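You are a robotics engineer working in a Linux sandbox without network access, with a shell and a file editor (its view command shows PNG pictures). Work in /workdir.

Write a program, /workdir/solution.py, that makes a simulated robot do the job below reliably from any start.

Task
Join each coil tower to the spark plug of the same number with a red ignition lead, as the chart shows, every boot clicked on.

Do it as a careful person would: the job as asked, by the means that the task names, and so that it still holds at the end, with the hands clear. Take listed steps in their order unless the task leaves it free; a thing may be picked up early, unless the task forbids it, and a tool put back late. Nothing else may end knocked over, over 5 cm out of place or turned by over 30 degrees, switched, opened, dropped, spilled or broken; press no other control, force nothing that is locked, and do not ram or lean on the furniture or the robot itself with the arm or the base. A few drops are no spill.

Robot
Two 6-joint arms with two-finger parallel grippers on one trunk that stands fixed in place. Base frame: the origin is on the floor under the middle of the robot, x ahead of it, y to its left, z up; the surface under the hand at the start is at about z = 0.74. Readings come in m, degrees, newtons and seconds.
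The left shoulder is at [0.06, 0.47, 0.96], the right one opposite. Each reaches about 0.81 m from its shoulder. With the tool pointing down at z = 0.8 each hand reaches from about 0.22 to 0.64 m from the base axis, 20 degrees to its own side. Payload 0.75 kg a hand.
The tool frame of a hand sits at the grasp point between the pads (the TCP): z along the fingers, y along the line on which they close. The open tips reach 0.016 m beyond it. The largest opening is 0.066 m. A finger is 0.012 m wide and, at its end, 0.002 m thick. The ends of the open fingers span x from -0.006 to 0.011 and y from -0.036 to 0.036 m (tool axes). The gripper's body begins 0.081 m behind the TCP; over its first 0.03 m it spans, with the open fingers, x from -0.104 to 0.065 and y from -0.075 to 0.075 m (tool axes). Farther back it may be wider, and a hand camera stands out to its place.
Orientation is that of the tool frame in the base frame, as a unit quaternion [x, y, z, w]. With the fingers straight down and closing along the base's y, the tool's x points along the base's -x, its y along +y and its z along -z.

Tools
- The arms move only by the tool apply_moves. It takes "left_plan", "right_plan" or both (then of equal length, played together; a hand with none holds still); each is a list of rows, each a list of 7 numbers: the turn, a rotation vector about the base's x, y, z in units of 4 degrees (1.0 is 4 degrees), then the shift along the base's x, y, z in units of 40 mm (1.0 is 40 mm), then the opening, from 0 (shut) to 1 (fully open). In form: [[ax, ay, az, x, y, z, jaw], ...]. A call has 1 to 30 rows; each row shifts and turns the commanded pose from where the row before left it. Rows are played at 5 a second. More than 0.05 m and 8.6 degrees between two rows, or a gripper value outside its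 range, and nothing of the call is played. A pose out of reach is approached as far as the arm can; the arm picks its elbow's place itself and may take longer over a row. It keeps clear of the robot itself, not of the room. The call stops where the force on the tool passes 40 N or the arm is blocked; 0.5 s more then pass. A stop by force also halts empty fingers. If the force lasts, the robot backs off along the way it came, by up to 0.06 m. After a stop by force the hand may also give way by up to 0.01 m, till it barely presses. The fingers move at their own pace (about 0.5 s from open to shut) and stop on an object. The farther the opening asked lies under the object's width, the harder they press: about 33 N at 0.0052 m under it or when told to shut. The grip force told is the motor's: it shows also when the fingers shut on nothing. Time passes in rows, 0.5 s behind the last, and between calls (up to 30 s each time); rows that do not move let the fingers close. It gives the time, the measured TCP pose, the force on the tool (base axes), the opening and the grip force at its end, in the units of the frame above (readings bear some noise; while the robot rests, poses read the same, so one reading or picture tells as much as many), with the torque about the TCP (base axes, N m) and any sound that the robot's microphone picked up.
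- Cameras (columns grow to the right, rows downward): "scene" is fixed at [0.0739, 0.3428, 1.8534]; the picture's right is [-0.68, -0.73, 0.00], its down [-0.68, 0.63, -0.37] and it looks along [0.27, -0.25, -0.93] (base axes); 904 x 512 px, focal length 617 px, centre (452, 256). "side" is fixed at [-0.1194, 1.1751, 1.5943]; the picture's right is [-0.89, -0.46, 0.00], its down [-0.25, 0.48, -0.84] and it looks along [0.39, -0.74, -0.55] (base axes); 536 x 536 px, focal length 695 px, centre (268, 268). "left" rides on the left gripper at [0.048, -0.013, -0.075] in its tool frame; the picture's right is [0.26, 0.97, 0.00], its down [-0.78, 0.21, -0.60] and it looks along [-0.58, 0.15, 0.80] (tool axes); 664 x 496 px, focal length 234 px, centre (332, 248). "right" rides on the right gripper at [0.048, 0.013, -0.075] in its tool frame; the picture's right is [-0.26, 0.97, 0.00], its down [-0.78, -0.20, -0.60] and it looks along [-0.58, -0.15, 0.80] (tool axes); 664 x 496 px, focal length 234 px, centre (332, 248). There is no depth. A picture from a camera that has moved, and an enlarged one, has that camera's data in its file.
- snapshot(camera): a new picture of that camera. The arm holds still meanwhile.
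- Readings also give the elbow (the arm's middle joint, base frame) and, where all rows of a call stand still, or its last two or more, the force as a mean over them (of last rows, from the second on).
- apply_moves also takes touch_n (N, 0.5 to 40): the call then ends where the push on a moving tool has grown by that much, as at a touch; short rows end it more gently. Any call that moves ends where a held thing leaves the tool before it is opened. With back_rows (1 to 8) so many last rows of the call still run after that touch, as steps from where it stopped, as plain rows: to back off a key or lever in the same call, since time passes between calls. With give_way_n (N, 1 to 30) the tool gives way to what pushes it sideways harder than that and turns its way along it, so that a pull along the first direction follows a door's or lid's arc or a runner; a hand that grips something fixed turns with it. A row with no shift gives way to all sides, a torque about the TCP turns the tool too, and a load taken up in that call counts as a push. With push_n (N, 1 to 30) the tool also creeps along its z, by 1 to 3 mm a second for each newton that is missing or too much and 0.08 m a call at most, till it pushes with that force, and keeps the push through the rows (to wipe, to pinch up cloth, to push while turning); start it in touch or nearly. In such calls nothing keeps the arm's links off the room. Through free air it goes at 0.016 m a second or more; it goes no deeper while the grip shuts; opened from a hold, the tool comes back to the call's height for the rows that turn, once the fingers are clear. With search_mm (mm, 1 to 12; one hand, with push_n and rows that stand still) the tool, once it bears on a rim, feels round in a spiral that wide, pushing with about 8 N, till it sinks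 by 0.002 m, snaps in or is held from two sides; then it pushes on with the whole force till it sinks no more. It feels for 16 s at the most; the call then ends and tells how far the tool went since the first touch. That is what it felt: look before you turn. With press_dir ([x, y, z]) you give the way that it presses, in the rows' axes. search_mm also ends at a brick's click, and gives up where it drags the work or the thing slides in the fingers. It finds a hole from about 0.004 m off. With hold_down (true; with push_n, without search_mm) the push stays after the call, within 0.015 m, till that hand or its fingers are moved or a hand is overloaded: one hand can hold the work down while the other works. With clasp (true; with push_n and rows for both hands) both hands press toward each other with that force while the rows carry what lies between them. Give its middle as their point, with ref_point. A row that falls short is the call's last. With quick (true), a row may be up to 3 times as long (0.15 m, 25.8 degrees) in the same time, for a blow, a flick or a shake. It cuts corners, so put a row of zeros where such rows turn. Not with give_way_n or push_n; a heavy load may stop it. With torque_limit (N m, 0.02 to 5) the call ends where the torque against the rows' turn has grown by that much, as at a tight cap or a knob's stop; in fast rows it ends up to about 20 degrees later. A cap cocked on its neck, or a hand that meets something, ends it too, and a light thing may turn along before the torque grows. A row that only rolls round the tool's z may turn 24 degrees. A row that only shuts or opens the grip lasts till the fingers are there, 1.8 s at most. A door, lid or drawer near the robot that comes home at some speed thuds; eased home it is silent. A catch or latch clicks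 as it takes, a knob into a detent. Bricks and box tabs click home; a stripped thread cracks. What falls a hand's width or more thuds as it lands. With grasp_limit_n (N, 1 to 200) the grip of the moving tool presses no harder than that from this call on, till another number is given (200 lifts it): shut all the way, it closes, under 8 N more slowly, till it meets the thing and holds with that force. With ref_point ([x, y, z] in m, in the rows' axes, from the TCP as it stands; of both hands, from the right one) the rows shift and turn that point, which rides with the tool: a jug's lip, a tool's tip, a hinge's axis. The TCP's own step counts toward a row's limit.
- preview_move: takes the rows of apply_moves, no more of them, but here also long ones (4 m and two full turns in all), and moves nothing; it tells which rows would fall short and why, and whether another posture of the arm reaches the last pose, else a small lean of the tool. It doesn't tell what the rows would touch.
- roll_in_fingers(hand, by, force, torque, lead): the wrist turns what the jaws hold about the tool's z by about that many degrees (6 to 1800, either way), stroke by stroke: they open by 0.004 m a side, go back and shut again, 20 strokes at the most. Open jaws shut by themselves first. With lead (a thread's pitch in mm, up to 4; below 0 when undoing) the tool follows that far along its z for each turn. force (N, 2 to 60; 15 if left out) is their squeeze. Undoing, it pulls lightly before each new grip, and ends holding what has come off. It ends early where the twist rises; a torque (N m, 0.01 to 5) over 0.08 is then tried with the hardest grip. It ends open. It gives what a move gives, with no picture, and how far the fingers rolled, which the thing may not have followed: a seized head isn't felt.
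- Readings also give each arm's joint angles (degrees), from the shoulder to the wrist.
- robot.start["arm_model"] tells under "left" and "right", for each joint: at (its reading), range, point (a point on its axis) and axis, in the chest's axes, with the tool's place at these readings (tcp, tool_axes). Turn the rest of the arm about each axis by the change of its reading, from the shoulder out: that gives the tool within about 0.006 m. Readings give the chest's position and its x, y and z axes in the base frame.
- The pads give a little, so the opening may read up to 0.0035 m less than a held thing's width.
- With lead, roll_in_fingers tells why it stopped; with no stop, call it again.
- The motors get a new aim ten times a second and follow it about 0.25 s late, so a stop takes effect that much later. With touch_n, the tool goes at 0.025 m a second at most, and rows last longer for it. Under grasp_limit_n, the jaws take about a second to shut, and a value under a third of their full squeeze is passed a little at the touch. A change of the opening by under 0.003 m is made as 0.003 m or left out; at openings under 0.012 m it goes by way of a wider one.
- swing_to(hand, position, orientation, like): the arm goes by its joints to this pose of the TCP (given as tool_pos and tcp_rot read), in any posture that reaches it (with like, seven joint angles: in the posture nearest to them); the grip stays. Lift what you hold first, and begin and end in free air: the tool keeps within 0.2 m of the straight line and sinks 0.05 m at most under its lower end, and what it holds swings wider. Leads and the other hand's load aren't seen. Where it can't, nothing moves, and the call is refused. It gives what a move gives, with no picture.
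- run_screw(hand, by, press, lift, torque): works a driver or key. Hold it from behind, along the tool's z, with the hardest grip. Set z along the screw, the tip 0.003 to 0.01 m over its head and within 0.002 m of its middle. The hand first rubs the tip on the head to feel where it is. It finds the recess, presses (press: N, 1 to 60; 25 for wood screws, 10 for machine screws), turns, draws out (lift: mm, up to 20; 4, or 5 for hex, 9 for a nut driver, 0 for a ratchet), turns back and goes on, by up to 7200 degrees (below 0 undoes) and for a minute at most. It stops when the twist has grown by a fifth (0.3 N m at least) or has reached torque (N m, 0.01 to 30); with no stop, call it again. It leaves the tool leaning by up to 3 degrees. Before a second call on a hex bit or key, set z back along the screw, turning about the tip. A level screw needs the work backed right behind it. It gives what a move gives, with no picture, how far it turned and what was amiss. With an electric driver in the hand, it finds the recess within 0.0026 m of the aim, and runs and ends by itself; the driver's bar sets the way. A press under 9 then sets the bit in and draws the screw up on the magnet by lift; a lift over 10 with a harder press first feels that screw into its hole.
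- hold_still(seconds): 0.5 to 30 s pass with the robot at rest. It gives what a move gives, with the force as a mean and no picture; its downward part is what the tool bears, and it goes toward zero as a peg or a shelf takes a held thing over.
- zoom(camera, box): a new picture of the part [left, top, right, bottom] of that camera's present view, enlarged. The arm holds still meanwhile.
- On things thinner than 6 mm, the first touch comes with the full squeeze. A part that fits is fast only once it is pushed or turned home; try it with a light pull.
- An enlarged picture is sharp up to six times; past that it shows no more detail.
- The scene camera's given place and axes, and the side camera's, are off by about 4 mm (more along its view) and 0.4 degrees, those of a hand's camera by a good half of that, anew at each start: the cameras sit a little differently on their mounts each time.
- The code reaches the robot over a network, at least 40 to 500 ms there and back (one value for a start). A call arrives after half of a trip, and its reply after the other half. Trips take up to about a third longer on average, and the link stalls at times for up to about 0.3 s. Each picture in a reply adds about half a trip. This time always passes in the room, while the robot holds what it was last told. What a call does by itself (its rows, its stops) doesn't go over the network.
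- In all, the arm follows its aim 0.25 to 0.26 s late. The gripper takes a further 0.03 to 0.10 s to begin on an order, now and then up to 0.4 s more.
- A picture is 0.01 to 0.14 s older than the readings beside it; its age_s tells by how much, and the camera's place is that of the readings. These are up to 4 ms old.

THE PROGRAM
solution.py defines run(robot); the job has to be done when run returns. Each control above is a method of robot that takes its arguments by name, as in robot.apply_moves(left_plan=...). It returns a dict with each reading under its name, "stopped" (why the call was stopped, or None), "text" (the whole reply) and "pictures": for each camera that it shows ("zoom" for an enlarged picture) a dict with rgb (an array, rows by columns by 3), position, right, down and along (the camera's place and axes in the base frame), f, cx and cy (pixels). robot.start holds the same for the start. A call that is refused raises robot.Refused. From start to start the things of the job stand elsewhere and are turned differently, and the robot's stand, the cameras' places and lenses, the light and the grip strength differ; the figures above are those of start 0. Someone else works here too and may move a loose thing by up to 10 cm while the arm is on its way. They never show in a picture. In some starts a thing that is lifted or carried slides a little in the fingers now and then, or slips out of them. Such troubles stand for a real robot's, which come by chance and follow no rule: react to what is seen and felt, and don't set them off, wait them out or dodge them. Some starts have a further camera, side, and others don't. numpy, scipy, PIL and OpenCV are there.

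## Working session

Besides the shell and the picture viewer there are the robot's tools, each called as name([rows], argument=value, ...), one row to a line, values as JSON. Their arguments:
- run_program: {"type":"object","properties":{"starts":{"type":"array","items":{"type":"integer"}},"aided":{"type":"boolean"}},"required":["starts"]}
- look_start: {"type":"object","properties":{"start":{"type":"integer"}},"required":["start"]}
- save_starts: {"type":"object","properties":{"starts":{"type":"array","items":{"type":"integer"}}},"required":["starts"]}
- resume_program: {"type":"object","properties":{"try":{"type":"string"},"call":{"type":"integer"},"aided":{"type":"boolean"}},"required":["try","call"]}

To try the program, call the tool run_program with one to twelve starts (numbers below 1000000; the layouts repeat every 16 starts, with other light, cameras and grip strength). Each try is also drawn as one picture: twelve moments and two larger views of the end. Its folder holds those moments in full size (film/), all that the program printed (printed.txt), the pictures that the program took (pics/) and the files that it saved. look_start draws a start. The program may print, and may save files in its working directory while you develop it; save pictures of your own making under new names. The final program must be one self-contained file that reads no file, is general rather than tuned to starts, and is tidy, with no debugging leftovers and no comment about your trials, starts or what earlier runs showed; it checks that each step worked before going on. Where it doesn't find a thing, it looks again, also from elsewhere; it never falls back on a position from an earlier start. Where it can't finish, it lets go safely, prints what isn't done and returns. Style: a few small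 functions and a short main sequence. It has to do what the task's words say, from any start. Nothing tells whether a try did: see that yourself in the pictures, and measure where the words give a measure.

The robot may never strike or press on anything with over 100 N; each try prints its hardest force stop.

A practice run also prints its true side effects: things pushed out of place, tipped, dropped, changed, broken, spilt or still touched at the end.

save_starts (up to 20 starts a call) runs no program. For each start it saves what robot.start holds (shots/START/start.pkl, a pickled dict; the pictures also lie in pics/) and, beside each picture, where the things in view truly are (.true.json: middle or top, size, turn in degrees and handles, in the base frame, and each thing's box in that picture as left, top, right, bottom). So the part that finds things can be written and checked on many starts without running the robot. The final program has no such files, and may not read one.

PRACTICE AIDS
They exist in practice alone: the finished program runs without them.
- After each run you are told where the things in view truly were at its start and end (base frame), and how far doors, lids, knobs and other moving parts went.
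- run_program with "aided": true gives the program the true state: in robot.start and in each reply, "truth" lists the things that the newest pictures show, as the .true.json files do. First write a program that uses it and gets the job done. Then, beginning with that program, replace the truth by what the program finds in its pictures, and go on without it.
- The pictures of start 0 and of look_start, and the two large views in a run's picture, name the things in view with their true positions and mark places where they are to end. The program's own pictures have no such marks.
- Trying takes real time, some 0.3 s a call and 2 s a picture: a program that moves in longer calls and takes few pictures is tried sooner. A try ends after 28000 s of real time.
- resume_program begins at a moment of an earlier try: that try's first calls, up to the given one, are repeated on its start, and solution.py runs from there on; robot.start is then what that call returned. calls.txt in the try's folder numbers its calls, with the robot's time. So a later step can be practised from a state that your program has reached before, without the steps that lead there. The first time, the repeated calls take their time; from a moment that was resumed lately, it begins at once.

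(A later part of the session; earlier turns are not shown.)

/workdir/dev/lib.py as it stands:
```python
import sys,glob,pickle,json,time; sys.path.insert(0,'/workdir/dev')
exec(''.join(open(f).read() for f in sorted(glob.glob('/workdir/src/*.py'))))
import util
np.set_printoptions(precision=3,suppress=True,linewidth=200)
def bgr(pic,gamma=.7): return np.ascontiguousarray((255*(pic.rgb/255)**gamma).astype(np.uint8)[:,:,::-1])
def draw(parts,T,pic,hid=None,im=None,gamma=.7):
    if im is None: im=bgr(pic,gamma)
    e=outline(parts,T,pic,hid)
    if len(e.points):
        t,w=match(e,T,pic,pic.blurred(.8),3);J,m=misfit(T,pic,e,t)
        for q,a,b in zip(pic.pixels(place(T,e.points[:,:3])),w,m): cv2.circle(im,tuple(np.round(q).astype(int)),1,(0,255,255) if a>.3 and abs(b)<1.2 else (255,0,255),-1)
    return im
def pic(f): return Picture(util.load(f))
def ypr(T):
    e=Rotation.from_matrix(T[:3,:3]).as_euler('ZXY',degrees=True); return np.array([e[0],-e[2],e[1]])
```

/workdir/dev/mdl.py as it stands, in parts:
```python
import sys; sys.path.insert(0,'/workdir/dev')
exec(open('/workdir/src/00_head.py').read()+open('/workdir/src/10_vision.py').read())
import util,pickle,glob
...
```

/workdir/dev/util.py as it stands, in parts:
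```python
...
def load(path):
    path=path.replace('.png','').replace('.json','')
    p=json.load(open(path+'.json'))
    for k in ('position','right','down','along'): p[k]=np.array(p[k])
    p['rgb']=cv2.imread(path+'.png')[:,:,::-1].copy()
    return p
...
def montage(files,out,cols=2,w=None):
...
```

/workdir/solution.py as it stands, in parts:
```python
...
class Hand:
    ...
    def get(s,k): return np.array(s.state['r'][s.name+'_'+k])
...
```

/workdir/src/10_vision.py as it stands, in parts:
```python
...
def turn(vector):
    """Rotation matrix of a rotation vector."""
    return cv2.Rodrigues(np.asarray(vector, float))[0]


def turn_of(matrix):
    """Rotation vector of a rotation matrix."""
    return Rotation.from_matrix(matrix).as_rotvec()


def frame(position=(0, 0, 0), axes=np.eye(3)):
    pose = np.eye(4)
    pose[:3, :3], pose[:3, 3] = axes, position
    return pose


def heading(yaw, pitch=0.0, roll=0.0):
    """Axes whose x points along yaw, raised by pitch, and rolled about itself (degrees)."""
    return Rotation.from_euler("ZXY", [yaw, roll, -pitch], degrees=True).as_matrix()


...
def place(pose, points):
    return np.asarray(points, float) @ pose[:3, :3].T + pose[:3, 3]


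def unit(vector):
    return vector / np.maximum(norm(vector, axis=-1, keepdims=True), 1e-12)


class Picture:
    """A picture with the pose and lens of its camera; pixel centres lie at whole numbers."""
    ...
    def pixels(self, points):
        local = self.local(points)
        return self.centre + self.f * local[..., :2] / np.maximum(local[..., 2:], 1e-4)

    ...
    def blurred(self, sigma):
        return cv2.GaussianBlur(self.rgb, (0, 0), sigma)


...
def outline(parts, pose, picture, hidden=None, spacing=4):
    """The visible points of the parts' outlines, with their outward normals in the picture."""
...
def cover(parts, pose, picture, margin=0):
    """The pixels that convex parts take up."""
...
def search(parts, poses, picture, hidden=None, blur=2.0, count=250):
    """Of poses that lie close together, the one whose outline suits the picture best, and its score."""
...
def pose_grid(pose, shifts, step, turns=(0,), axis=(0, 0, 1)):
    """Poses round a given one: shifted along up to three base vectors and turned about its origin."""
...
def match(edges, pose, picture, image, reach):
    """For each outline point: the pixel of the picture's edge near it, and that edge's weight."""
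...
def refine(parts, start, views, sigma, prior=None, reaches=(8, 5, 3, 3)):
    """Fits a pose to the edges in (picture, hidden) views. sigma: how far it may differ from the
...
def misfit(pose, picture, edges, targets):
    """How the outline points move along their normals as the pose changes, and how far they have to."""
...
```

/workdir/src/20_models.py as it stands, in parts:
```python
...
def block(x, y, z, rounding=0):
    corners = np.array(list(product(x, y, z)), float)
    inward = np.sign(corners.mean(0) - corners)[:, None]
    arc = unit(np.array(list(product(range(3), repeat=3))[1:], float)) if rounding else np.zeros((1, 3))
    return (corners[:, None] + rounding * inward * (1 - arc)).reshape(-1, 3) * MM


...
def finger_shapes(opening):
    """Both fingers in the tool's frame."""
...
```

View /workdir/pics/a.png

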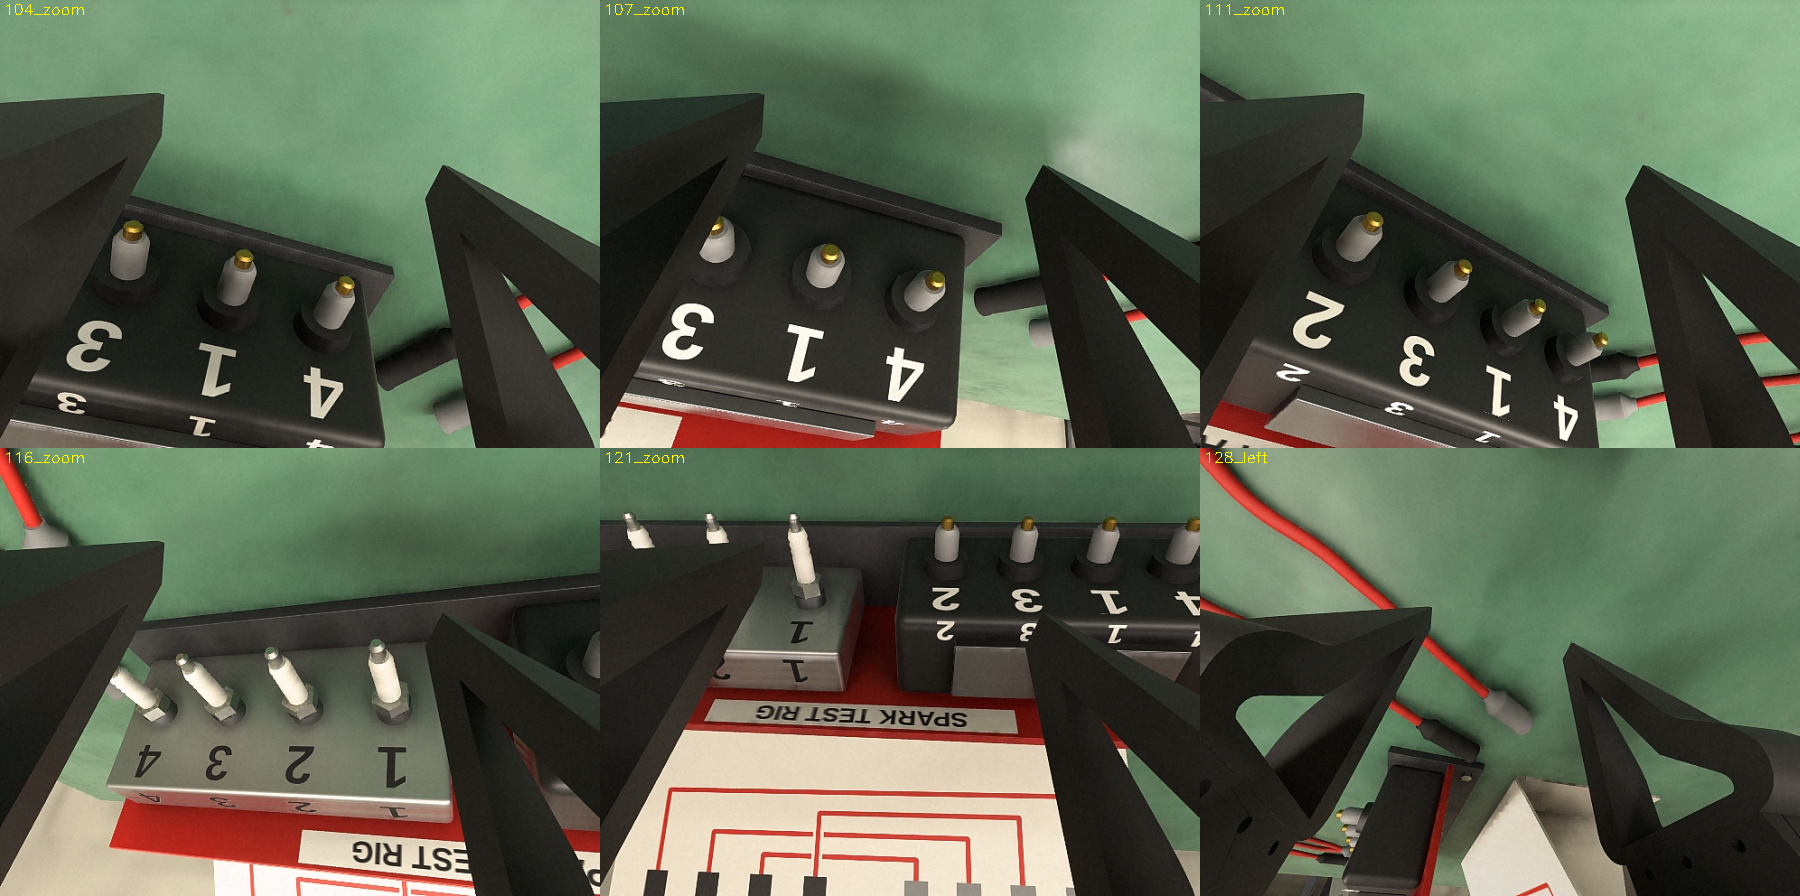

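```bash
cd /workdir; cat > src/30_hand.py <<'EOF'


# ---------------------------------------------------------------- arms

DOWN = frame(axes=np.diag([-1.0, 1, -1]))
JOINTS = [0, 1, 3, 4, 5, 6]
SLACK = np.radians([0.29, 0.65, 0.59, 0.27, 0.22, 0.35])
FULL_OPENING = 0.066


def tool_pose(position, yaw=0.0, pitch=0.0, roll=0.0):
    """The fingers point down, then forward by pitch, then to the left by roll."""
    return frame(position, heading(yaw, pitch, roll)) @ DOWN


class Arm:
    """The kinematics of one arm."""

    def __init__(self, model, chest):
        self.zero, self.limits = np.radians(model["at"])[JOINTS], np.radians(model["range"])[JOINTS]
        self.points, self.axes = np.array(model["point"])[JOINTS] + chest, unit(np.array(model["axis"])[JOINTS])
        self.tool = frame(np.add(model["tcp"], chest), Rotation.from_matrix(np.transpose(model["tool_axes"])).as_matrix())

    def forward(self, angles):
        """The tool's pose, and how it shifts and turns with each joint."""
        pose, axes, points = np.eye(4), [], []
        for axis, point, angle in zip(self.axes, self.points, angles - self.zero):
            axes.append(pose[:3, :3] @ axis)
            points.append(place(pose, point))
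            pose = pose @ frame(point, turn(axis * angle)) @ frame(-point)
        pose = pose @ self.tool
        return pose, np.r_[np.cross(axes, pose[:3, 3] - points).T, np.transpose(axes)]

    def solve(self, goal, angles):
        for _ in range(30):
            pose, slope = self.forward(angles)
            miss = gap(pose, goal)
            if norm(miss) < 1e-5:
                break
            step = np.linalg.solve(slope.T @ slope + 1e-6 * np.eye(6), slope.T @ miss)
            angles = angles + step * min(1, 0.4 / np.abs(step).max())
        return angles


class Hand:
    """One hand. All poses are in terms of its readings, which lie a little off the truth."""

    def __init__(self, robot, name):
        self.robot, self.name, self.reply = robot, name, robot.start
        self.side = 1 if name == "left" else -1
        self.arm = Arm(robot.start["arm_model"][name], robot.start["chest position"])
        self.jaw, self.strain = self.opening / FULL_OPENING, np.zeros(6)
        self.lens = Picture(robot.start["pictures"][name])
        self.mount = self.find_mount()

    def reading(self, key):
        return np.array(self.reply[f"{self.name}_{key}"])

    @property
    def pose(self):
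        return frame(self.reading("tool_pos"), Rotation.from_quat(self.reading("tcp_rot")).as_matrix())

    @property
    def opening(self):
        return float(self.reading("gripper_width"))

    @property
    def angles(self):
        return self.arm.solve(self.pose, np.radians(self.reading("joint angles"))[JOINTS])

    def find_mount(self):
        """The camera's true pose in the tool's frame, from where it sees the fingers."""
        fingers = finger_shapes(self.opening)
        tool, _ = search(fingers, pose_grid(self.pose, 6 * MM * np.eye(3), MM), self.lens, blur=3)
        fit = refine(fingers, tool, [(self.lens, None)], [3 * MM] * 3 + [0.4] * 3, self.pose, (5, 4, 3, 3))
        return inv(fit.pose) @ self.lens.pose

    def look(self, point, zoom):
        """An enlarged picture round a point, and the pixels in it that the fingers hide."""
        self.lens.pose = self.pose @ self.mount
        picture = enlarged(self.robot, self.name, self.lens, point, zoom)
        picture.pose = self.lens.pose
        return picture, cover(finger_shapes(self.opening), self.pose, picture, int(picture.f / 90))

    def play(self, steps, **options):
        """Plays steps of shift (m) and turn (radians); tells whether they ran to their end."""
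        rows = [[*np.degrees(step[3:]) / 4, *step[:3] / 0.04, self.jaw] for step in steps]
        before = self.angles
        self.reply = self.robot.apply_moves(**{f"{self.name}_plan": np.array(rows).tolist()}, **options)
        self.strain = np.where(np.abs(self.angles - before) > 0.002, np.sign(self.angles - before), self.strain)
        return not self.reply["stopped"]

    def move(self, goal, pace=0.03, **options):
        """Goes straight to a pose, pace metres a row."""
        way = gap(self.pose, goal)
        count = int(np.clip(np.ceil(max(norm(way[:3]) / pace, norm(way[3:]) / (4 * pace))), 1, 30))
        return self.play([way / count] * count, **options)

    def grip(self, opening, **options):
        self.jaw = min(1.0, opening / FULL_OPENING)
        self.play([np.zeros(6)], **options)


def enlarged(robot, camera, lens, point, zoom):
    half = lens.size / zoom / 2
    centre = np.clip(lens.pixels(point), half, lens.size - half)
    box = [int(value) for value in np.r_[centre - half, centre + half]]
    return Picture(robot.zoom(camera=camera, box=box)["pictures"]["zoom"])
EOF
python3 - <<'EOF'
s=open('/workdir/src/10_vision.py').read()
s=s.replace('''def unit(vector):''','''def gap(pose, goal):
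    """The shift and the turn, in base axes, that take a pose to a goal."""
    return np.r_[goal[:3, 3] - pose[:3, 3], turn_of(goal[:3, :3] @ pose[:3, :3].T)]


def unit(vector):''')
open('/workdir/src/10_vision.py','w').write(s)
EOF
cat > dev/logger.py <<'EOF'


import pickle, time
np.set_printoptions(precision=4, suppress=True, linewidth=200)
class Logged:
    def __init__(s, robot):
        s.r, s.start, s.Refused, s.log = robot, robot.start, robot.Refused, []
    def __getattr__(s, name):
        def call(**kw):
            r = getattr(s.r, name)(**kw)
            s.log.append((name, kw, {k: v for k, v in r.items() if k != 'pictures'}))
            if r.get('stopped'): print('STOP', len(s.log), r['stopped'])
            return r
        return call
    def save(s): pickle.dump((s.log, {k: v for k, v in s.start.items() if k != 'pictures'}), open('log.pkl', 'wb'))
def ypr(T):
    e = Rotation.from_matrix(T[:3, :3]).as_euler('ZXY', degrees=True); return np.round([e[0], -e[2], e[1]], 1)
def show(h, tag=''):
    print(tag, len(h.robot.log), h.name, 't', h.reply['time_s'], h.pose[:3, 3], ypr(h.pose @ DOWN), 'F', h.reading('force'), 'w', h.opening, h.reading('joint angles'))
def dump(im, name): cv2.imwrite(name, im)
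def draw(parts,T,pic,hid=None,im=None,gamma=.7):
    if im is None: im=np.ascontiguousarray((255*(pic.rgb/255)**gamma).astype(np.uint8)[:,:,::-1])
    e=outline(parts,T,pic,hid)
    if len(e.points):
        t,w=match(e,T,pic,pic.blurred(.8),3);J,m=misfit(T,pic,e,t)
        for q,a,b in zip(pic.pixels(place(T,e.points[:,:3])),w,m): cv2.circle(im,tuple(np.round(q).astype(int)),1,(0,255,255) if a>.3 and abs(b)<1.2 else (255,0,255),-1)
    return im
def run(robot):
    robot = Logged(robot)
    try: experiment(robot)
    finally: robot.save()
EOF
cat > dev/e5.py <<'EOF'
def experiment(robot):
    L, R = Hand(robot, 'left'), Hand(robot, 'right')
    scene = Picture(robot.start['pictures']['scene'])
    R.move(tool_pose([0.06, -0.2, 1.0])); show(R)
    for o in [(0, 0, 0), (0, 60, 0), (0, 60, -60), (-60, 0, 70)]:
        L.move(tool_pose([0.40, 0.3, 1.05], *o)); show(L)
        enlarged(robot, 'scene', scene, place(L.pose, [0, 0, -0.08]), 2.5)
        if 'side' in robot.start['pictures']: enlarged(robot, 'side', Picture(robot.start['pictures']['side']), place(L.pose, [0, 0, -0.08]), 2)
    L.move(tool_pose([0.40, 0.3, 1.0], 0, 25))
    L.move(tool_pose([0.42, 0.1, 0.85], 0, 25, -15))
    rng = np.random.default_rng(0)
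    for i in range(60):
        q = L.angles
        dq = rng.normal(size=6) * SLACK * (1.5 if i % 3 else 4)
        home = L.arm.solve(tool_pose([0.42, 0.1, 0.85], 0, 25, -15), q)
        way = gap(L.pose, L.arm.forward(q + dq + 0.3 * (home - q))[0])
        n = 1 + 2 * (i % 2)
        L.play([way / n] * n)
    print(L.reply['text'])
    L.move(tool_pose([0.35, 0.2, 1.0])); L.move(tool_pose([0.06, 0.2, 1.0])); show(L)
    robot.snapshot(camera='scene')
EOF
cat > mk.sh <<'EOF'
#!/bin/sh
# mk.sh eN : dev build with logger ; mk.sh : final build
cd /workdir
if [ -n "$1" ]; then cat src/*.py | sed 's/^def run(robot):/def real_run(robot):/' > solution.py; cat dev/logger.py dev/$1.py >> solution.py; else cat src/*.py > solution.py; fi
python3 -m py_compile solution.py && wc -l solution.py
EOF
chmod +x mk.sh; ./mk.sh e5
```

```text
463 solution.py
```

run_program(starts=[2], aided=true)

```text
start 2: the program crashed; ended at 45 s after 40 calls; force stops 0; side effects: none; picture: runs/008_start2/film.png
truly, at the start (base frame, m): red ignition lead middle [0.347, 0.487, 0.744]; grey coil boot middle [0.494, 0.525, 0.75], turned -87.0 degrees; black plug boot middle [0.489, 0.461, 0.749], turned -87.0 degrees; red ignition lead middle [0.284, 0.233, 0.744]; grey coil boot middle [0.435, 0.25, 0.75], turned -95.0 degrees; black plug boot middle [0.421, 0.187, 0.749], turned -95.0 degrees; red ignition lead middle [0.285, -0.107, 0.744]; grey coil boot middle [0.434, -0.129, 0.75], turned -110.0 degrees; black plug boot middle [0.405, -0.187, 0.749], turned -110.0 degrees; red ignition lead middle [0.446, -0.256, 0.744]; grey coil boot middle [0.595, -0.235, 0.75], turned -94.0 degrees; black plug boot middle [0.583, -0.298, 0.749], turned -94.0 degrees
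truly, at the end (base frame, m): red ignition lead middle [0.347, 0.487, 0.744]; grey coil boot middle [0.494, 0.525, 0.75], turned -87.0 degrees; black plug boot middle [0.489, 0.461, 0.749], turned -87.0 degrees; red ignition lead middle [0.284, 0.233, 0.744]; grey coil boot middle [0.435, 0.25, 0.75], turned -95.0 degrees; black plug boot middle [0.421, 0.187, 0.749], turned -95.0 degrees; red ignition lead middle [0.285, -0.107, 0.744]; grey coil boot middle [0.434, -0.129, 0.75], turned -110.0 degrees; black plug boot middle [0.405, -0.187, 0.749], turned -110.0 degrees; red ignition lead middle [0.446, -0.256, 0.744]; grey coil boot middle [0.595, -0.235, 0.75], turned -94.0 degrees; black plug boot middle [0.583, -0.298, 0.749], turned -94.0 degrees; ignition lead chart middle [0.813, 0.144, 0.873], turned -81.0 degrees
 1 right t 2.9 [ 0.059  -0.2005  1.0045] [0.  0.6 0.5] F [0.9 3.8 0.6] w 0.066 [ 90.7 -16.1   0.  117.7  -0.6  78.   90.7]
 2 left t 4.7 [0.3974 0.2992 1.0501] [ 0.1 -0.5 -0.2] F [-2.4  2.4 -1.6] w 0.066 [26.6  3.8  0.  87.2  0.4 89.4 26.6]
 5 left t 7.4 [0.4039 0.3011 1.0497] [-0.1 59.9  0.2] F [ 2.6 -2.2  0.7] w 0.066 [ 44.6 -18.2   0.  130.4 -69.1  40.6  89.3]
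 8 left t 9.8 [0.3984 0.2968 1.0531] [  0.8  59.8 -45.8] F [ 3.5 -3.   1.7] w 0.066 [  32.2  -25.2    0.   141.7 -120.    11.3  174.1]
 11 left t 14.5 [0.3999 0.3054 1.0482] [-60.7  -0.3  68.3] F [-0.9  3.7 -0.2] w 0.066 [ 55.2  -2.3   0.  120.2 -72.8  75.8  24.6]
Traceback (most recent call last):
  File "solution.py", line 441, in run
    try: experiment(robot)
         ~~~~~~~~~~^^^^^^^
  File "solution.py", line 460, in experiment
    L.play([way / n] * n)
    ~~~~~~^^^^^^^^^^^^^^^
  File "solution.py", line 392, in play
    self.reply = self.robot.apply_moves(**{f"{self.name}_plan": np.array(rows).tolist()}, **options)
                 ~~~~~~~~~~~~~~~~~~~~~~^^^^^^^^^^^^^^^^^^^^^^^^^^^^^^^^^^^^^^^^^^^^^^^^^^^^^^^^^^^^^
  File "solution.py", line 421, in call
    r = getattr(s.r, name)(**kw)
Refused: row 1 steps farther than a row can; nothing moved
```

```bash
cd /workdir; ls runs/008_start2/pics/*.png; cat > dev/t2.py <<'EOF'
from lib import *
log,st=pickle.load(open('/workdir/runs/008_start2/log.pkl','rb'))
ims=[]
fs=sorted(glob.glob('/workdir/runs/008_start2/pics/*zoom.png'));k=0
for n,kw,r in log:
    if n=='apply_moves': last=r
    if n=='zoom':
        p=pic(fs[k]);k+=1;T=frame(last['left_tool_pos'],Rotation.from_quat(last['left_tcp_rot']).as_matrix())
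        im=bgr(p,.5)
        for B,c in((block((-104,65),(-75,75),(-111,-81)),(0,255,255)),(block((0,0),(-33,33),(0,0)),(0,0,255))):
            q=p.pixels(place(T,B))
            for a in range(8):
                for b in(1,2,4):
                    if not a&b: cv2.line(im,tuple(q[a].astype(int)),tuple(q[a|b].astype(int)),c,1)
        ims.append(im)
util.montage(ims,'/workdir/pics/a.png',2,904)
A=Arm(st['arm_model']['left'],st['chest position'])
print(np.degrees(A.limits).T)
prev=None
for n,kw,r in log[14:]:
    T=frame(r['left_tool_pos'],Rotation.from_quat(r['left_tcp_rot']).as_matrix());q=A.solve(T,np.radians(r['left_joint angles'])[JOINTS])
    J=A.forward(q)[1];tau=J.T@np.r_[r['left_force'],r['left_moment']]
    if prev is not None:
        w=np.sum(kw['left_plan'],0);c=np.linalg.solve(J,np.r_[w[3:6]*.04,np.radians(w[:3]*4)])
        print(len(kw['left_plan']),'cmd',np.round(c/SLACK,1),'mv',np.round((q-prev)/SLACK,1),'tau',np.round(tau,2))
    prev=q
EOF
cd dev; python3 t2.py
```

```text
runs/008_start2/pics/000_left.png
runs/008_start2/pics/000_right.png
runs/008_start2/pics/000_scene.png
runs/008_start2/pics/000_side.png
runs/008_start2/pics/003_zoom.png
runs/008_start2/pics/004_zoom.png
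runs/008_start2/pics/007_zoom.png
runs/008_start2/pics/008_zoom.png
runs/008_start2/pics/010_zoom.png
runs/008_start2/pics/011_zoom.png
runs/008_start2/pics/014_zoom.png
runs/008_start2/pics/015_zoom.png
[[-175. -104.    2. -175. -105. -175.]
 [ 175.   70.  178.  175.  126.  175.]]
1 cmd [ 0.5 -0.   1.4  2.2 -1.6 -0.3] mv [ 0.4  0.2 -0.1 -0.2 -1.3  1.6] tau [-0.57 -0.55 -0.16 -0.13  0.08 -0.02]
3 cmd [ 1.8  1.9 -2.2 -0.1  0.1 -2.1] mv [ 1.   1.7 -0.1  1.3 -2.5 -1.8] tau [-0.61  0.16  1.64  0.03  0.97  0.02]
1 cmd [-3.9 -0.3 -3.   0.4  0.9 -2.1] mv [-2.2  0.  -2.9  1.5  0.  -3.2] tau [0.34 0.19 1.61 0.24 0.8  0.08]
3 cmd [ 1.8  4.2 -0.9  6.8 -0.9  0.4] mv [ 1.4  3.5 -0.6  2.5 -0.1  4.1] tau [-0.39  0.03  1.78  0.13  0.98  0.06]
1 cmd [ 1.2 -1.  -1.1 -1.1  1.1 -1.6] mv [ 0.2 -0.  -1.1  1.4  0.1 -3.9] tau [-0.58  0.72  1.91  0.04  1.02  0.01]
3 cmd [-1.8 -1.4  0.1  0.6  2.  -0.2] mv [-0.2  0.1 -0.8  0.4  2.6 -1.5] tau [-0.13  1.54  1.45  0.07  0.47 -0.02]
1 cmd [-2.8 -1.7  3.7  5.7 -4.   5.7] mv [-2.3 -1.2  1.4  5.3  0.1  5.3] tau [ 0.43  0.4  -1.6  -0.14 -0.93 -0.11]
3 cmd [ 2.5  0.4  0.6 -2.4  3.1  1. ] mv [ 0.9 -0.2  1.1 -2.1  0.4  1.8] tau [-0.21  0.55 -0.72 -0.07 -0.51 -0.  ]
1 cmd [ 2.9  1.3  0.4 -3.   0.8 -1.5] mv [ 2.4 -0.   0.9 -1.4 -0.2 -1.4] tau [ 0.18 -0.49 -0.69  0.04 -0.22  0.06]
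3 cmd [-5.7  0.9  1.3  2.1 -3.9 -4.8] mv [-3.2  0.2  1.6  0.4 -4.3 -3.3] tau [ 0.13 -1.08 -0.87 -0.03 -0.21  0.01]
1 cmd [-0.1 -2.5  1.7 -1.8  2.6 -1.3] mv [ 0.2 -0.2  1.6 -4.1  2.1  0.3] tau [ 0.17  0.94 -1.12  0.02 -0.81  0.05]
3 cmd [ 2.8  1.3 -0.4 -3.1  1.5 -0.1] mv [ 0.7 -0.   0.1  0.4  3.1 -3.3] tau [-0.08  0.3   0.38  0.05  0.12  0.03]
1 cmd [ 4.4 -3.1  5.8 -5.1 -1.9  3.7] mv [ 3.5 -2.9  5.7 -4.1 -2.2  1.4] tau [-0.21  0.28 -1.25 -0.12 -0.61 -0.  ]
3 cmd [-0.7  3.2 -2.8  0.5  0.6 -2.2] mv [ 0.1  1.5 -1.5 -1.8  1.  -0.5] tau [-0.22 -0.04  1.65  0.13  0.91  0.03]
1 cmd [-2.7  0.7 -1.8  3.8 -0.2  2.2] mv [-2.2  0.6 -1.7  7.1  0.1 -1.1] tau [ 0.35  0.11  1.41  0.06  0.63 -0.1 ]
3 cmd [-1.3  5.9 -4.2 -2.5  2.5  3.6] mv [-0.5  6.1 -4.3 -6.6  2.9  8.5] tau [-0.16  0.19  1.85  0.08  0.94 -0.02]
1 cmd [ 0.2 -3.1 -3.  -0.3  0.7 -1.1] mv [ 0.  -1.3 -2.5  0.4 -0.1 -1.5] tau [-0.1   1.69  1.21  0.12  0.36  0.05]
3 cmd [-0.3 -3.4  1.1 -0.1 -1.  -1.4] mv [-0.1 -2.9  0.2 -0.6 -2.5 -0.9] tau [ 0.14  0.68 -0.47 -0.   -0.35  0.  ]
1 cmd [-8.9  0.7 -2.8  2.6  0.9 -1.3] mv [-9.8  0.  -1.6  1.8  0.  -0.7] tau [0.07 1.26 1.43 0.16 0.51 0.03]
3 cmd [ 4.  -2.1  2.4  2.4  2.1  0.1] mv [ 3.5 -1.3  0.2  2.2  3.   0.7] tau [ 0.12  0.64 -1.47 -0.1  -0.99 -0.02]
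1 cmd [ 3.1  0.6  0.3 -1.4 -0.3 -3.1] mv [ 2.5 -0.1  0.1 -0.3  1.5 -3.9] tau [-0.11  0.14 -0.64  0.03 -0.33  0.08]
3 cmd [-4.6  0.4 -2.  -3.4 -4.7  0.4] mv [-2.2  0.  -0.6 -2.5 -4.  -1.3] tau [-0.33  0.81  1.67  0.04  0.84 -0.03]
1 cmd [2.3 1.4 0.4 3.  2.8 1.4] mv [0.6 0.4 0.  1.6 2.2 1.7] tau [-0.29 -0.52  1.06 -0.04  0.7  -0.05]
3 cmd [-1.9  1.1  0.9  1.7  0.5 -0.3] mv [-0.1  0.7  0.4  2.4  0.7  0.6] tau [ 0.66 -1.33 -0.8   0.06 -0.3   0.01]
```

View /workdir/pics/a.png

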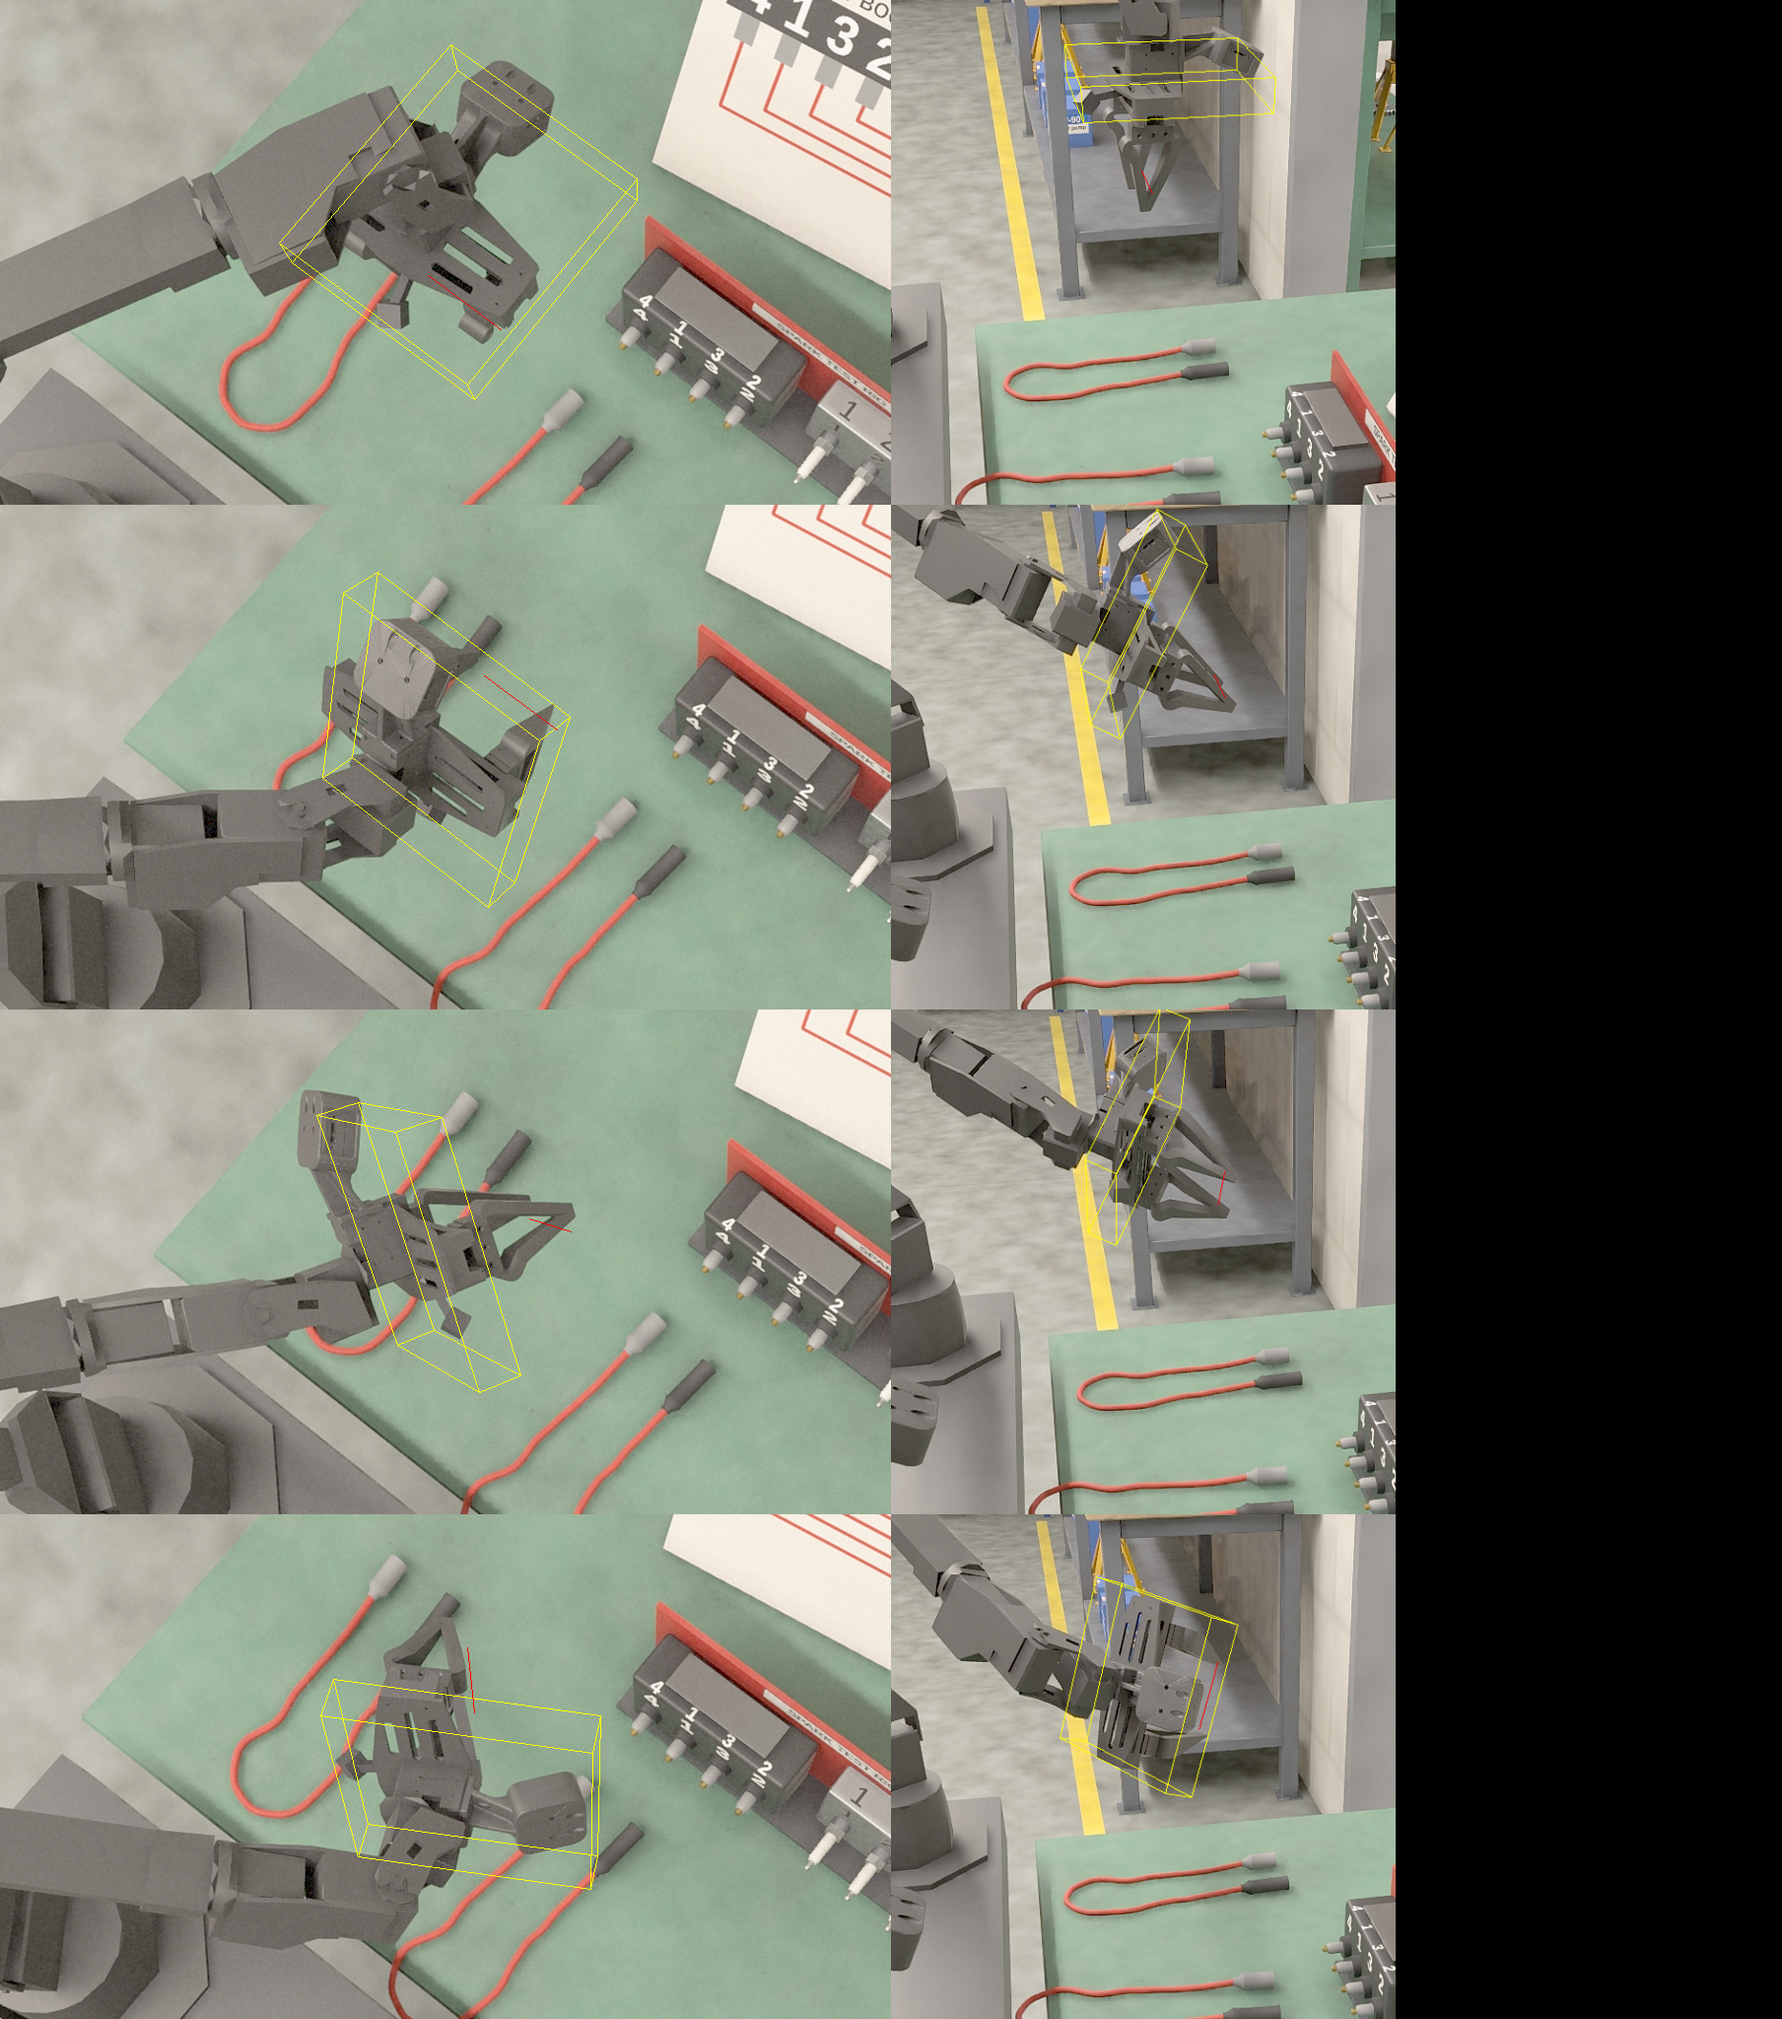

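```bash
cd /workdir; cat > dev/t2.py <<'EOF'
from lib import *
log,st=pickle.load(open('/workdir/runs/008_start2/log.pkl','rb'))
A=Arm(st['arm_model']['left'],st['chest position'])
prev=None;X=[];Y=[]
for n,kw,r in log[14:]:
    T=frame(r['left_tool_pos'],Rotation.from_quat(r['left_tcp_rot']).as_matrix());q=A.solve(T,np.radians(r['left_joint angles'])[JOINTS])
    J=A.forward(q)[1];Jv=J[:3];F=np.array(r['left_force']);M=np.array(r['left_moment'])
    tau=np.linalg.solve(Jv[:,:3],Jv@Jv.T@F)
    if prev is not None:
        w=np.sum(kw['left_plan'],0);c=np.linalg.solve(J,np.r_[w[3:6]*.04,np.radians(w[:3]*4)]);acc+=c-(q-prev)
        print(len(kw['left_plan']),'c-q',np.round(acc/SLACK,1),'mv',np.round((q-prev)/SLACK,1),'tau',np.round(tau,2),F,M)
    else: acc=np.zeros(6)
    prev=q
print(log[-1][2]['text'])
EOF
cd dev; python3 t2.py
```

```text
1 c-q [ 0.1 -0.3  1.6  2.3 -0.3 -1.9] mv [ 0.4  0.2 -0.1 -0.2 -1.3  1.6] tau [-0.64 -0.55 -0.08] [0.4 1.3 1.2] [-0.03 -0.01 -0.04]
3 c-q [ 0.9 -0.  -0.5  1.   2.3 -2.2] mv [ 1.   1.7 -0.1  1.3 -2.5 -1.8] tau [-0.68 -0.09  2.02] [-2.8  4.5  1.1] [0.08 0.03 0.05]
1 c-q [-0.7 -0.4 -0.6 -0.2  3.2 -1.1] mv [-2.2  0.  -2.9  1.5  0.  -3.2] tau [0.36 0.03 2.  ] [-4.3  3.2  0.8] [0.01 0.02 0.09]
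3 c-q [-0.3  0.3 -0.9  4.2  2.5 -4.9] mv [ 1.4  3.5 -0.6  2.5 -0.1  4.1] tau [-0.46 -0.15  2.32] [-3.8  4.9  1.5] [-0.03  0.02  0.05]
1 c-q [ 0.6 -0.7 -0.9  1.7  3.4 -2.6] mv [ 0.2 -0.  -1.1  1.4  0.1 -3.9] tau [-0.64  0.47  2.31] [-2.7  4.3  0. ] [0.09 0.02 0.05]
3 c-q [-0.9 -2.2  0.   1.9  2.9 -1.4] mv [-0.2  0.1 -0.8  0.4  2.6 -1.5] tau [-0.22  1.48  1.77] [-1.   1.5 -2.6] [-0.04 -0.01 -0.04]
1 c-q [-1.4 -2.6  2.4  2.3 -1.3 -1. ] mv [-2.3 -1.2  1.4  5.3  0.1  5.3] tau [ 0.47  0.51 -2.22] [ 4.1 -5.2 -2.2] [ 0.11  0.   -0.07]
3 c-q [ 0.2 -1.9  1.8  2.1  1.4 -1.7] mv [ 0.9 -0.2  1.1 -2.1  0.4  1.8] tau [-0.2   0.7  -0.89] [ 2.9 -2.3 -2.1] [-0.07 -0.02 -0.03]
1 c-q [ 0.8 -0.6  1.3  0.6  2.4 -1.9] mv [ 2.4 -0.   0.9 -1.4 -0.2 -1.4] tau [ 0.31 -0.53 -0.97] [ 0.6 -1.4  0.8] [0.08 0.06 0.09]
3 c-q [-1.7  0.1  0.9  2.2  2.8 -3.3] mv [-3.2  0.2  1.6  0.4 -4.3 -3.3] tau [ 0.21 -1.11 -1.12] [ 0.3 -0.8  2.1] [0.08 0.04 0.04]
1 c-q [-2.  -2.2  1.1  4.5  3.3 -5. ] mv [ 0.2 -0.2  1.6 -4.1  2.1  0.3] tau [ 0.29  1.1  -1.53] [ 3.8 -4.4 -3.5] [-0.05  0.04  0.02]
3 c-q [ 0.2 -0.9  0.6  1.   1.7 -1.7] mv [ 0.7 -0.   0.1  0.4  3.1 -3.3] tau [-0.09  0.31  0.51] [-0.4  0.6 -0.5] [-0.05 -0.01  0.01]
1 c-q [ 1.1 -1.1  0.6  0.1  2.   0.7] mv [ 3.5 -2.9  5.7 -4.1 -2.2  1.4] tau [-0.11  0.32 -1.73] [ 3.7 -3.3 -1.8] [0.08 0.06 0.02]
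3 c-q [ 0.3  0.6 -0.7  2.4  1.6 -1. ] mv [ 0.1  1.5 -1.5 -1.8  1.  -0.5] tau [-0.3  -0.24  2.09] [-3.6  4.3  1.8] [0.   0.04 0.03]
1 c-q [-0.3  0.7 -0.8 -0.9  1.3  2.3] mv [-2.2  0.6 -1.7  7.1  0.1 -1.1] tau [0.17 0.03 1.85] [-3.6  3.   1. ] [-0.03 -0.05 -0.11]
3 c-q [-1.2  0.5 -0.7  3.2  0.9 -2.7] mv [-0.5  6.1 -4.3 -6.6  2.9  8.5] tau [-0.31  0.03  2.41] [-3.9  4.5  1.5] [-0.02 -0.03 -0.03]
1 c-q [-1.  -1.3 -1.2  2.4  1.7 -2.4] mv [ 0.  -1.3 -2.5  0.4 -0.1 -1.5] tau [-0.06  1.6   1.35] [-0.4  0.5 -3.1] [0.04 0.   0.07]
3 c-q [-1.2 -1.9 -0.3  3.   3.2 -2.8] mv [-0.1 -2.9  0.2 -0.6 -2.5 -0.9] tau [ 0.22  0.69 -0.77] [ 2.  -2.5 -2. ] [0.06 0.04 0.02]
1 c-q [-0.3 -1.2 -1.5  3.8  4.1 -3.4] mv [-9.8  0.  -1.6  1.8  0.  -0.7] tau [0.06 1.17 1.71] [-1.8  1.4 -1.9] [-0.01  0.01  0.03]
3 c-q [ 0.2 -2.   0.7  3.9  3.2 -4. ] mv [ 3.5 -1.3  0.2  2.2  3.   0.7] tau [ 0.17  0.9  -1.87] [ 4.6 -4.6 -2.9] [-0.07 -0.04 -0.05]
1 c-q [ 0.7 -1.3  1.   2.9  1.4 -3.2] mv [ 2.5 -0.1  0.1 -0.3  1.5 -3.9] tau [ 0.01  0.18 -0.89] [ 1.9 -1.8 -0.8] [0.   0.06 0.08]
3 c-q [-1.6 -0.9 -0.4  2.   0.8 -1.5] mv [-2.2  0.  -0.6 -2.5 -4.  -1.3] tau [-0.42  0.58  1.98] [-2.4  3.2 -0.5] [0.09 0.03 0.  ]
1 c-q [ 0.2  0.1 -0.1  3.3  1.3 -1.7] mv [0.6 0.4 0.  1.6 2.2 1.7] tau [-0.42 -0.63  1.49] [-3.1  3.9  2.1] [ 0.01 -0.06 -0.04]
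3 c-q [-1.7  0.5  0.5  2.6  1.2 -2.5] mv [-0.1  0.7  0.4  2.4  0.7  0.6] tau [ 0.69 -1.21 -0.84] [-1.1 -0.7  2.5] [-0.07 -0.03 -0.01]
time_s: 44.7
left_tool_pos: [0.4299, 0.1113, 0.8349]
left_tcp_rot: [-0.049, 0.97, -0.115, 0.208]
left_force: [-1.1, -0.7, 2.5]
left_moment: [-0.07, -0.03, -0.01]
left_gripper_width: 0.066
left_grasp_force: 0.1
left_joint angles: [48.0, 27.8, 0.0, 100.3, -21.7, 27.8, 70.8]
left_elbow: [0.1891, 0.327, 1.1982]
right_tool_pos: [0.059, -0.201, 1.0045]
right_tcp_rot: [0.0, 1.0, 0.002, 0.005]
right_force: [0.5, 2.1, 0.8]
right_moment: [0.09, 0.03, 0.05]
right_gripper_width: 0.066
right_grasp_force: 0.0
right_joint angles: [90.7, -16.1, 0.0, 117.7, -0.6, 78.1, 90.7]
right_elbow: [0.06, -0.4959, 1.2649]
left joints allow a turn about the tool's z of: [240.0, -100.0]
chest position: [0.0, 0.0002, 0.96]
chest axes: [[1.0, 0.0, 0.0], [0.0, 1.0, 0.0], [0.0, 0.0, 1.0]]
```

```bash
cd /workdir
cat > dev/t3.py <<'EOF'
from lib import *
rigs=pickle.load(open('rigs.pkl','rb'))
def truth(i):
    seen={}
    for f in glob.glob(f'/workdir/shots/{i}/pics/*.true.json'):
        for t in json.load(open(f))['things']: seen[t['name'],tuple(t['centre'])]=t
    return list(seen.values())
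def pts(x,y,z): return np.array(list(product(*[np.linspace(a,b,int((b-a)/8)+2) for a,b in(x,y,z)])))*MM
G=np.r_[pts((-22,22),(-75,75),(-100,-68)),pts((-104,-55),(-23,23),(-150,-98)),pts((-22,25),(-44,44),(-68,-45)),pts((-12,14),(-33,33),(-45,-15)),pts((-2,8),(-22,22),(-15,14))]
B=np.array([[(24.5,110),(-204.4,204.4),(-60,-41.4)],[(84,90.2),(-204.4,204.4),(-50,71.4)],[(52,84),(-194.6,-10),(-50,46)],[(28,84),(20,189.6),(-50,50)],[(-2,52),(-176,171),(-6,6)]])*MM
def clear(T,rig):
    P=place(inv(rig)@T,G);d=np.maximum(B[:,None,:,0]-P,P-B[:,None,:,1]);return np.where(d.max(2)>0,norm(np.maximum(d,0),axis=2),d.max(2)).min()
for i in range(16):
    th=truth(i);ch=[t for t in th if 'chart' in t['name']]
    print(i,rigs[i][:2,3],[(t['centre'],t.get('size'),t.get('yaw')) for t in ch])
    for t in th:
        if 'boot' not in t['name']: continue
        k=GREY if 'grey' in t['name'] else BLACK;yaw=(t['yaw']+180)%180-90;c=np.array(t['centre']);s=np.sign(c[1]-rigs[i][1,3])
        out=[]
        for back,pitch,roll in[(0,22,0),(0,22,-s*12),(0,35,0),(.06,22,0)]:
            T=tool_pose(c+[0,0,.009],yaw,pitch,roll);T[:3,3]-=heading(yaw)[:,0]*(back+.005)
            out.append((round(clear(T,rigs[i])*1000),round(norm(place(T,[0,0,-.2])-[.06,s*.47,.96]),2)))
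        if out[0][0]<15 or out[0][1]>.56 or abs(t['tilt']-90)>3: print('    ',k.name,c,'yaw',yaw,'tilt',t['tilt'],[(a,float(b)) for a,b in out])
EOF
cd dev; python3 t3.py
```

```text
0 [0.505 0.076] []
     tower [0.584 0.53  0.751] yaw -8.0 tilt 96 [(179, 0.45), (195, 0.46), (184, 0.41), (202, 0.39)]
     plug [0.591 0.567 0.75 ] yaw -17.0 tilt 95 [(220, 0.47), (235, 0.49), (227, 0.44), (251, 0.42)]
     plug [0.585 0.318 0.749] yaw -29.0 tilt 90 [(-6, 0.47), (7, 0.48), (8, 0.43), (39, 0.41)]
     tower [ 0.572 -0.174  0.75 ] yaw -6.0 tilt 90 [(-6, 0.53), (4, 0.5), (3, 0.5), (22, 0.49)]
1 [ 0.504 -0.072] []
2 [0.507 0.085] []
3 [ 0.514 -0.024] []
4 [0.447 0.031] []
     plug [0.527 0.305 0.749] yaw 17.0 tilt 90 [(-4, 0.43), (9, 0.41), (-7, 0.41), (-7, 0.39)]
     tower [ 0.608 -0.216  0.75 ] yaw -39.0 tilt 90 [(18, 0.57), (18, 0.54), (1, 0.56), (-14, 0.56)]
     plug [ 0.562 -0.261  0.749] yaw -39.0 tilt 90 [(11, 0.51), (11, 0.48), (-1, 0.5), (-16, 0.49)]
5 [ 0.453 -0.031] []
     plug [0.503 0.25  0.749] yaw 31.0 tilt 90 [(-3, 0.46), (12, 0.42), (-6, 0.44), (0, 0.44)]
     tower [ 0.56  -0.304  0.75 ] yaw 6.0 tilt 90 [(-3, 0.45), (11, 0.44), (7, 0.41), (25, 0.39)]
6 [ 0.46  -0.031] []
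     tower [ 0.485 -0.263  0.75 ] yaw -6.0 tilt 90 [(5, 0.41), (3, 0.39), (5, 0.38), (33, 0.36)]
7 [ 0.445 -0.034] []
     tower [ 0.417 -0.244  0.75 ] yaw -33.0 tilt 90 [(10, 0.4), (13, 0.36), (12, 0.39), (54, 0.39)]
     tower [ 0.536 -0.294  0.75 ] yaw 18.0 tilt 90 [(-4, 0.43), (15, 0.43), (8, 0.39), (44, 0.37)]
8 [ 0.51  -0.023] []
9 [ 0.501 -0.032] []
     plug [0.522 0.202 0.749] yaw 23.0 tilt 90 [(-11, 0.49), (1, 0.46), (3, 0.47), (21, 0.46)]
10 [ 0.505 -0.036] []
     tower [ 0.487 -0.168  0.75 ] yaw -22.0 tilt 90 [(6, 0.48), (5, 0.45), (9, 0.47), (58, 0.46)]
     tower [ 0.596 -0.286  0.75 ] yaw -28.0 tilt 90 [(-15, 0.52), (-10, 0.49), (-16, 0.49), (-6, 0.48)]
11 [ 0.512 -0.022] []
     tower [ 0.416 -0.248  0.751] yaw 41.0 tilt 86 [(104, 0.34), (93, 0.35), (105, 0.3), (144, 0.28)]
12 [0.515 0.021] []
13 [ 0.512 -0.027] []
14 [0.505 0.011] []
     plug [ 0.431 -0.375  0.754] yaw 49.0 tilt 79 [(180, 0.32), (184, 0.35), (197, 0.29), (238, 0.28)]
15 [ 0.506 -0.022] []
     tower [0.454 0.409 0.751] yaw 54.0 tilt 100 [(157, 0.37), (174, 0.33), (148, 0.36), (134, 0.36)]
```

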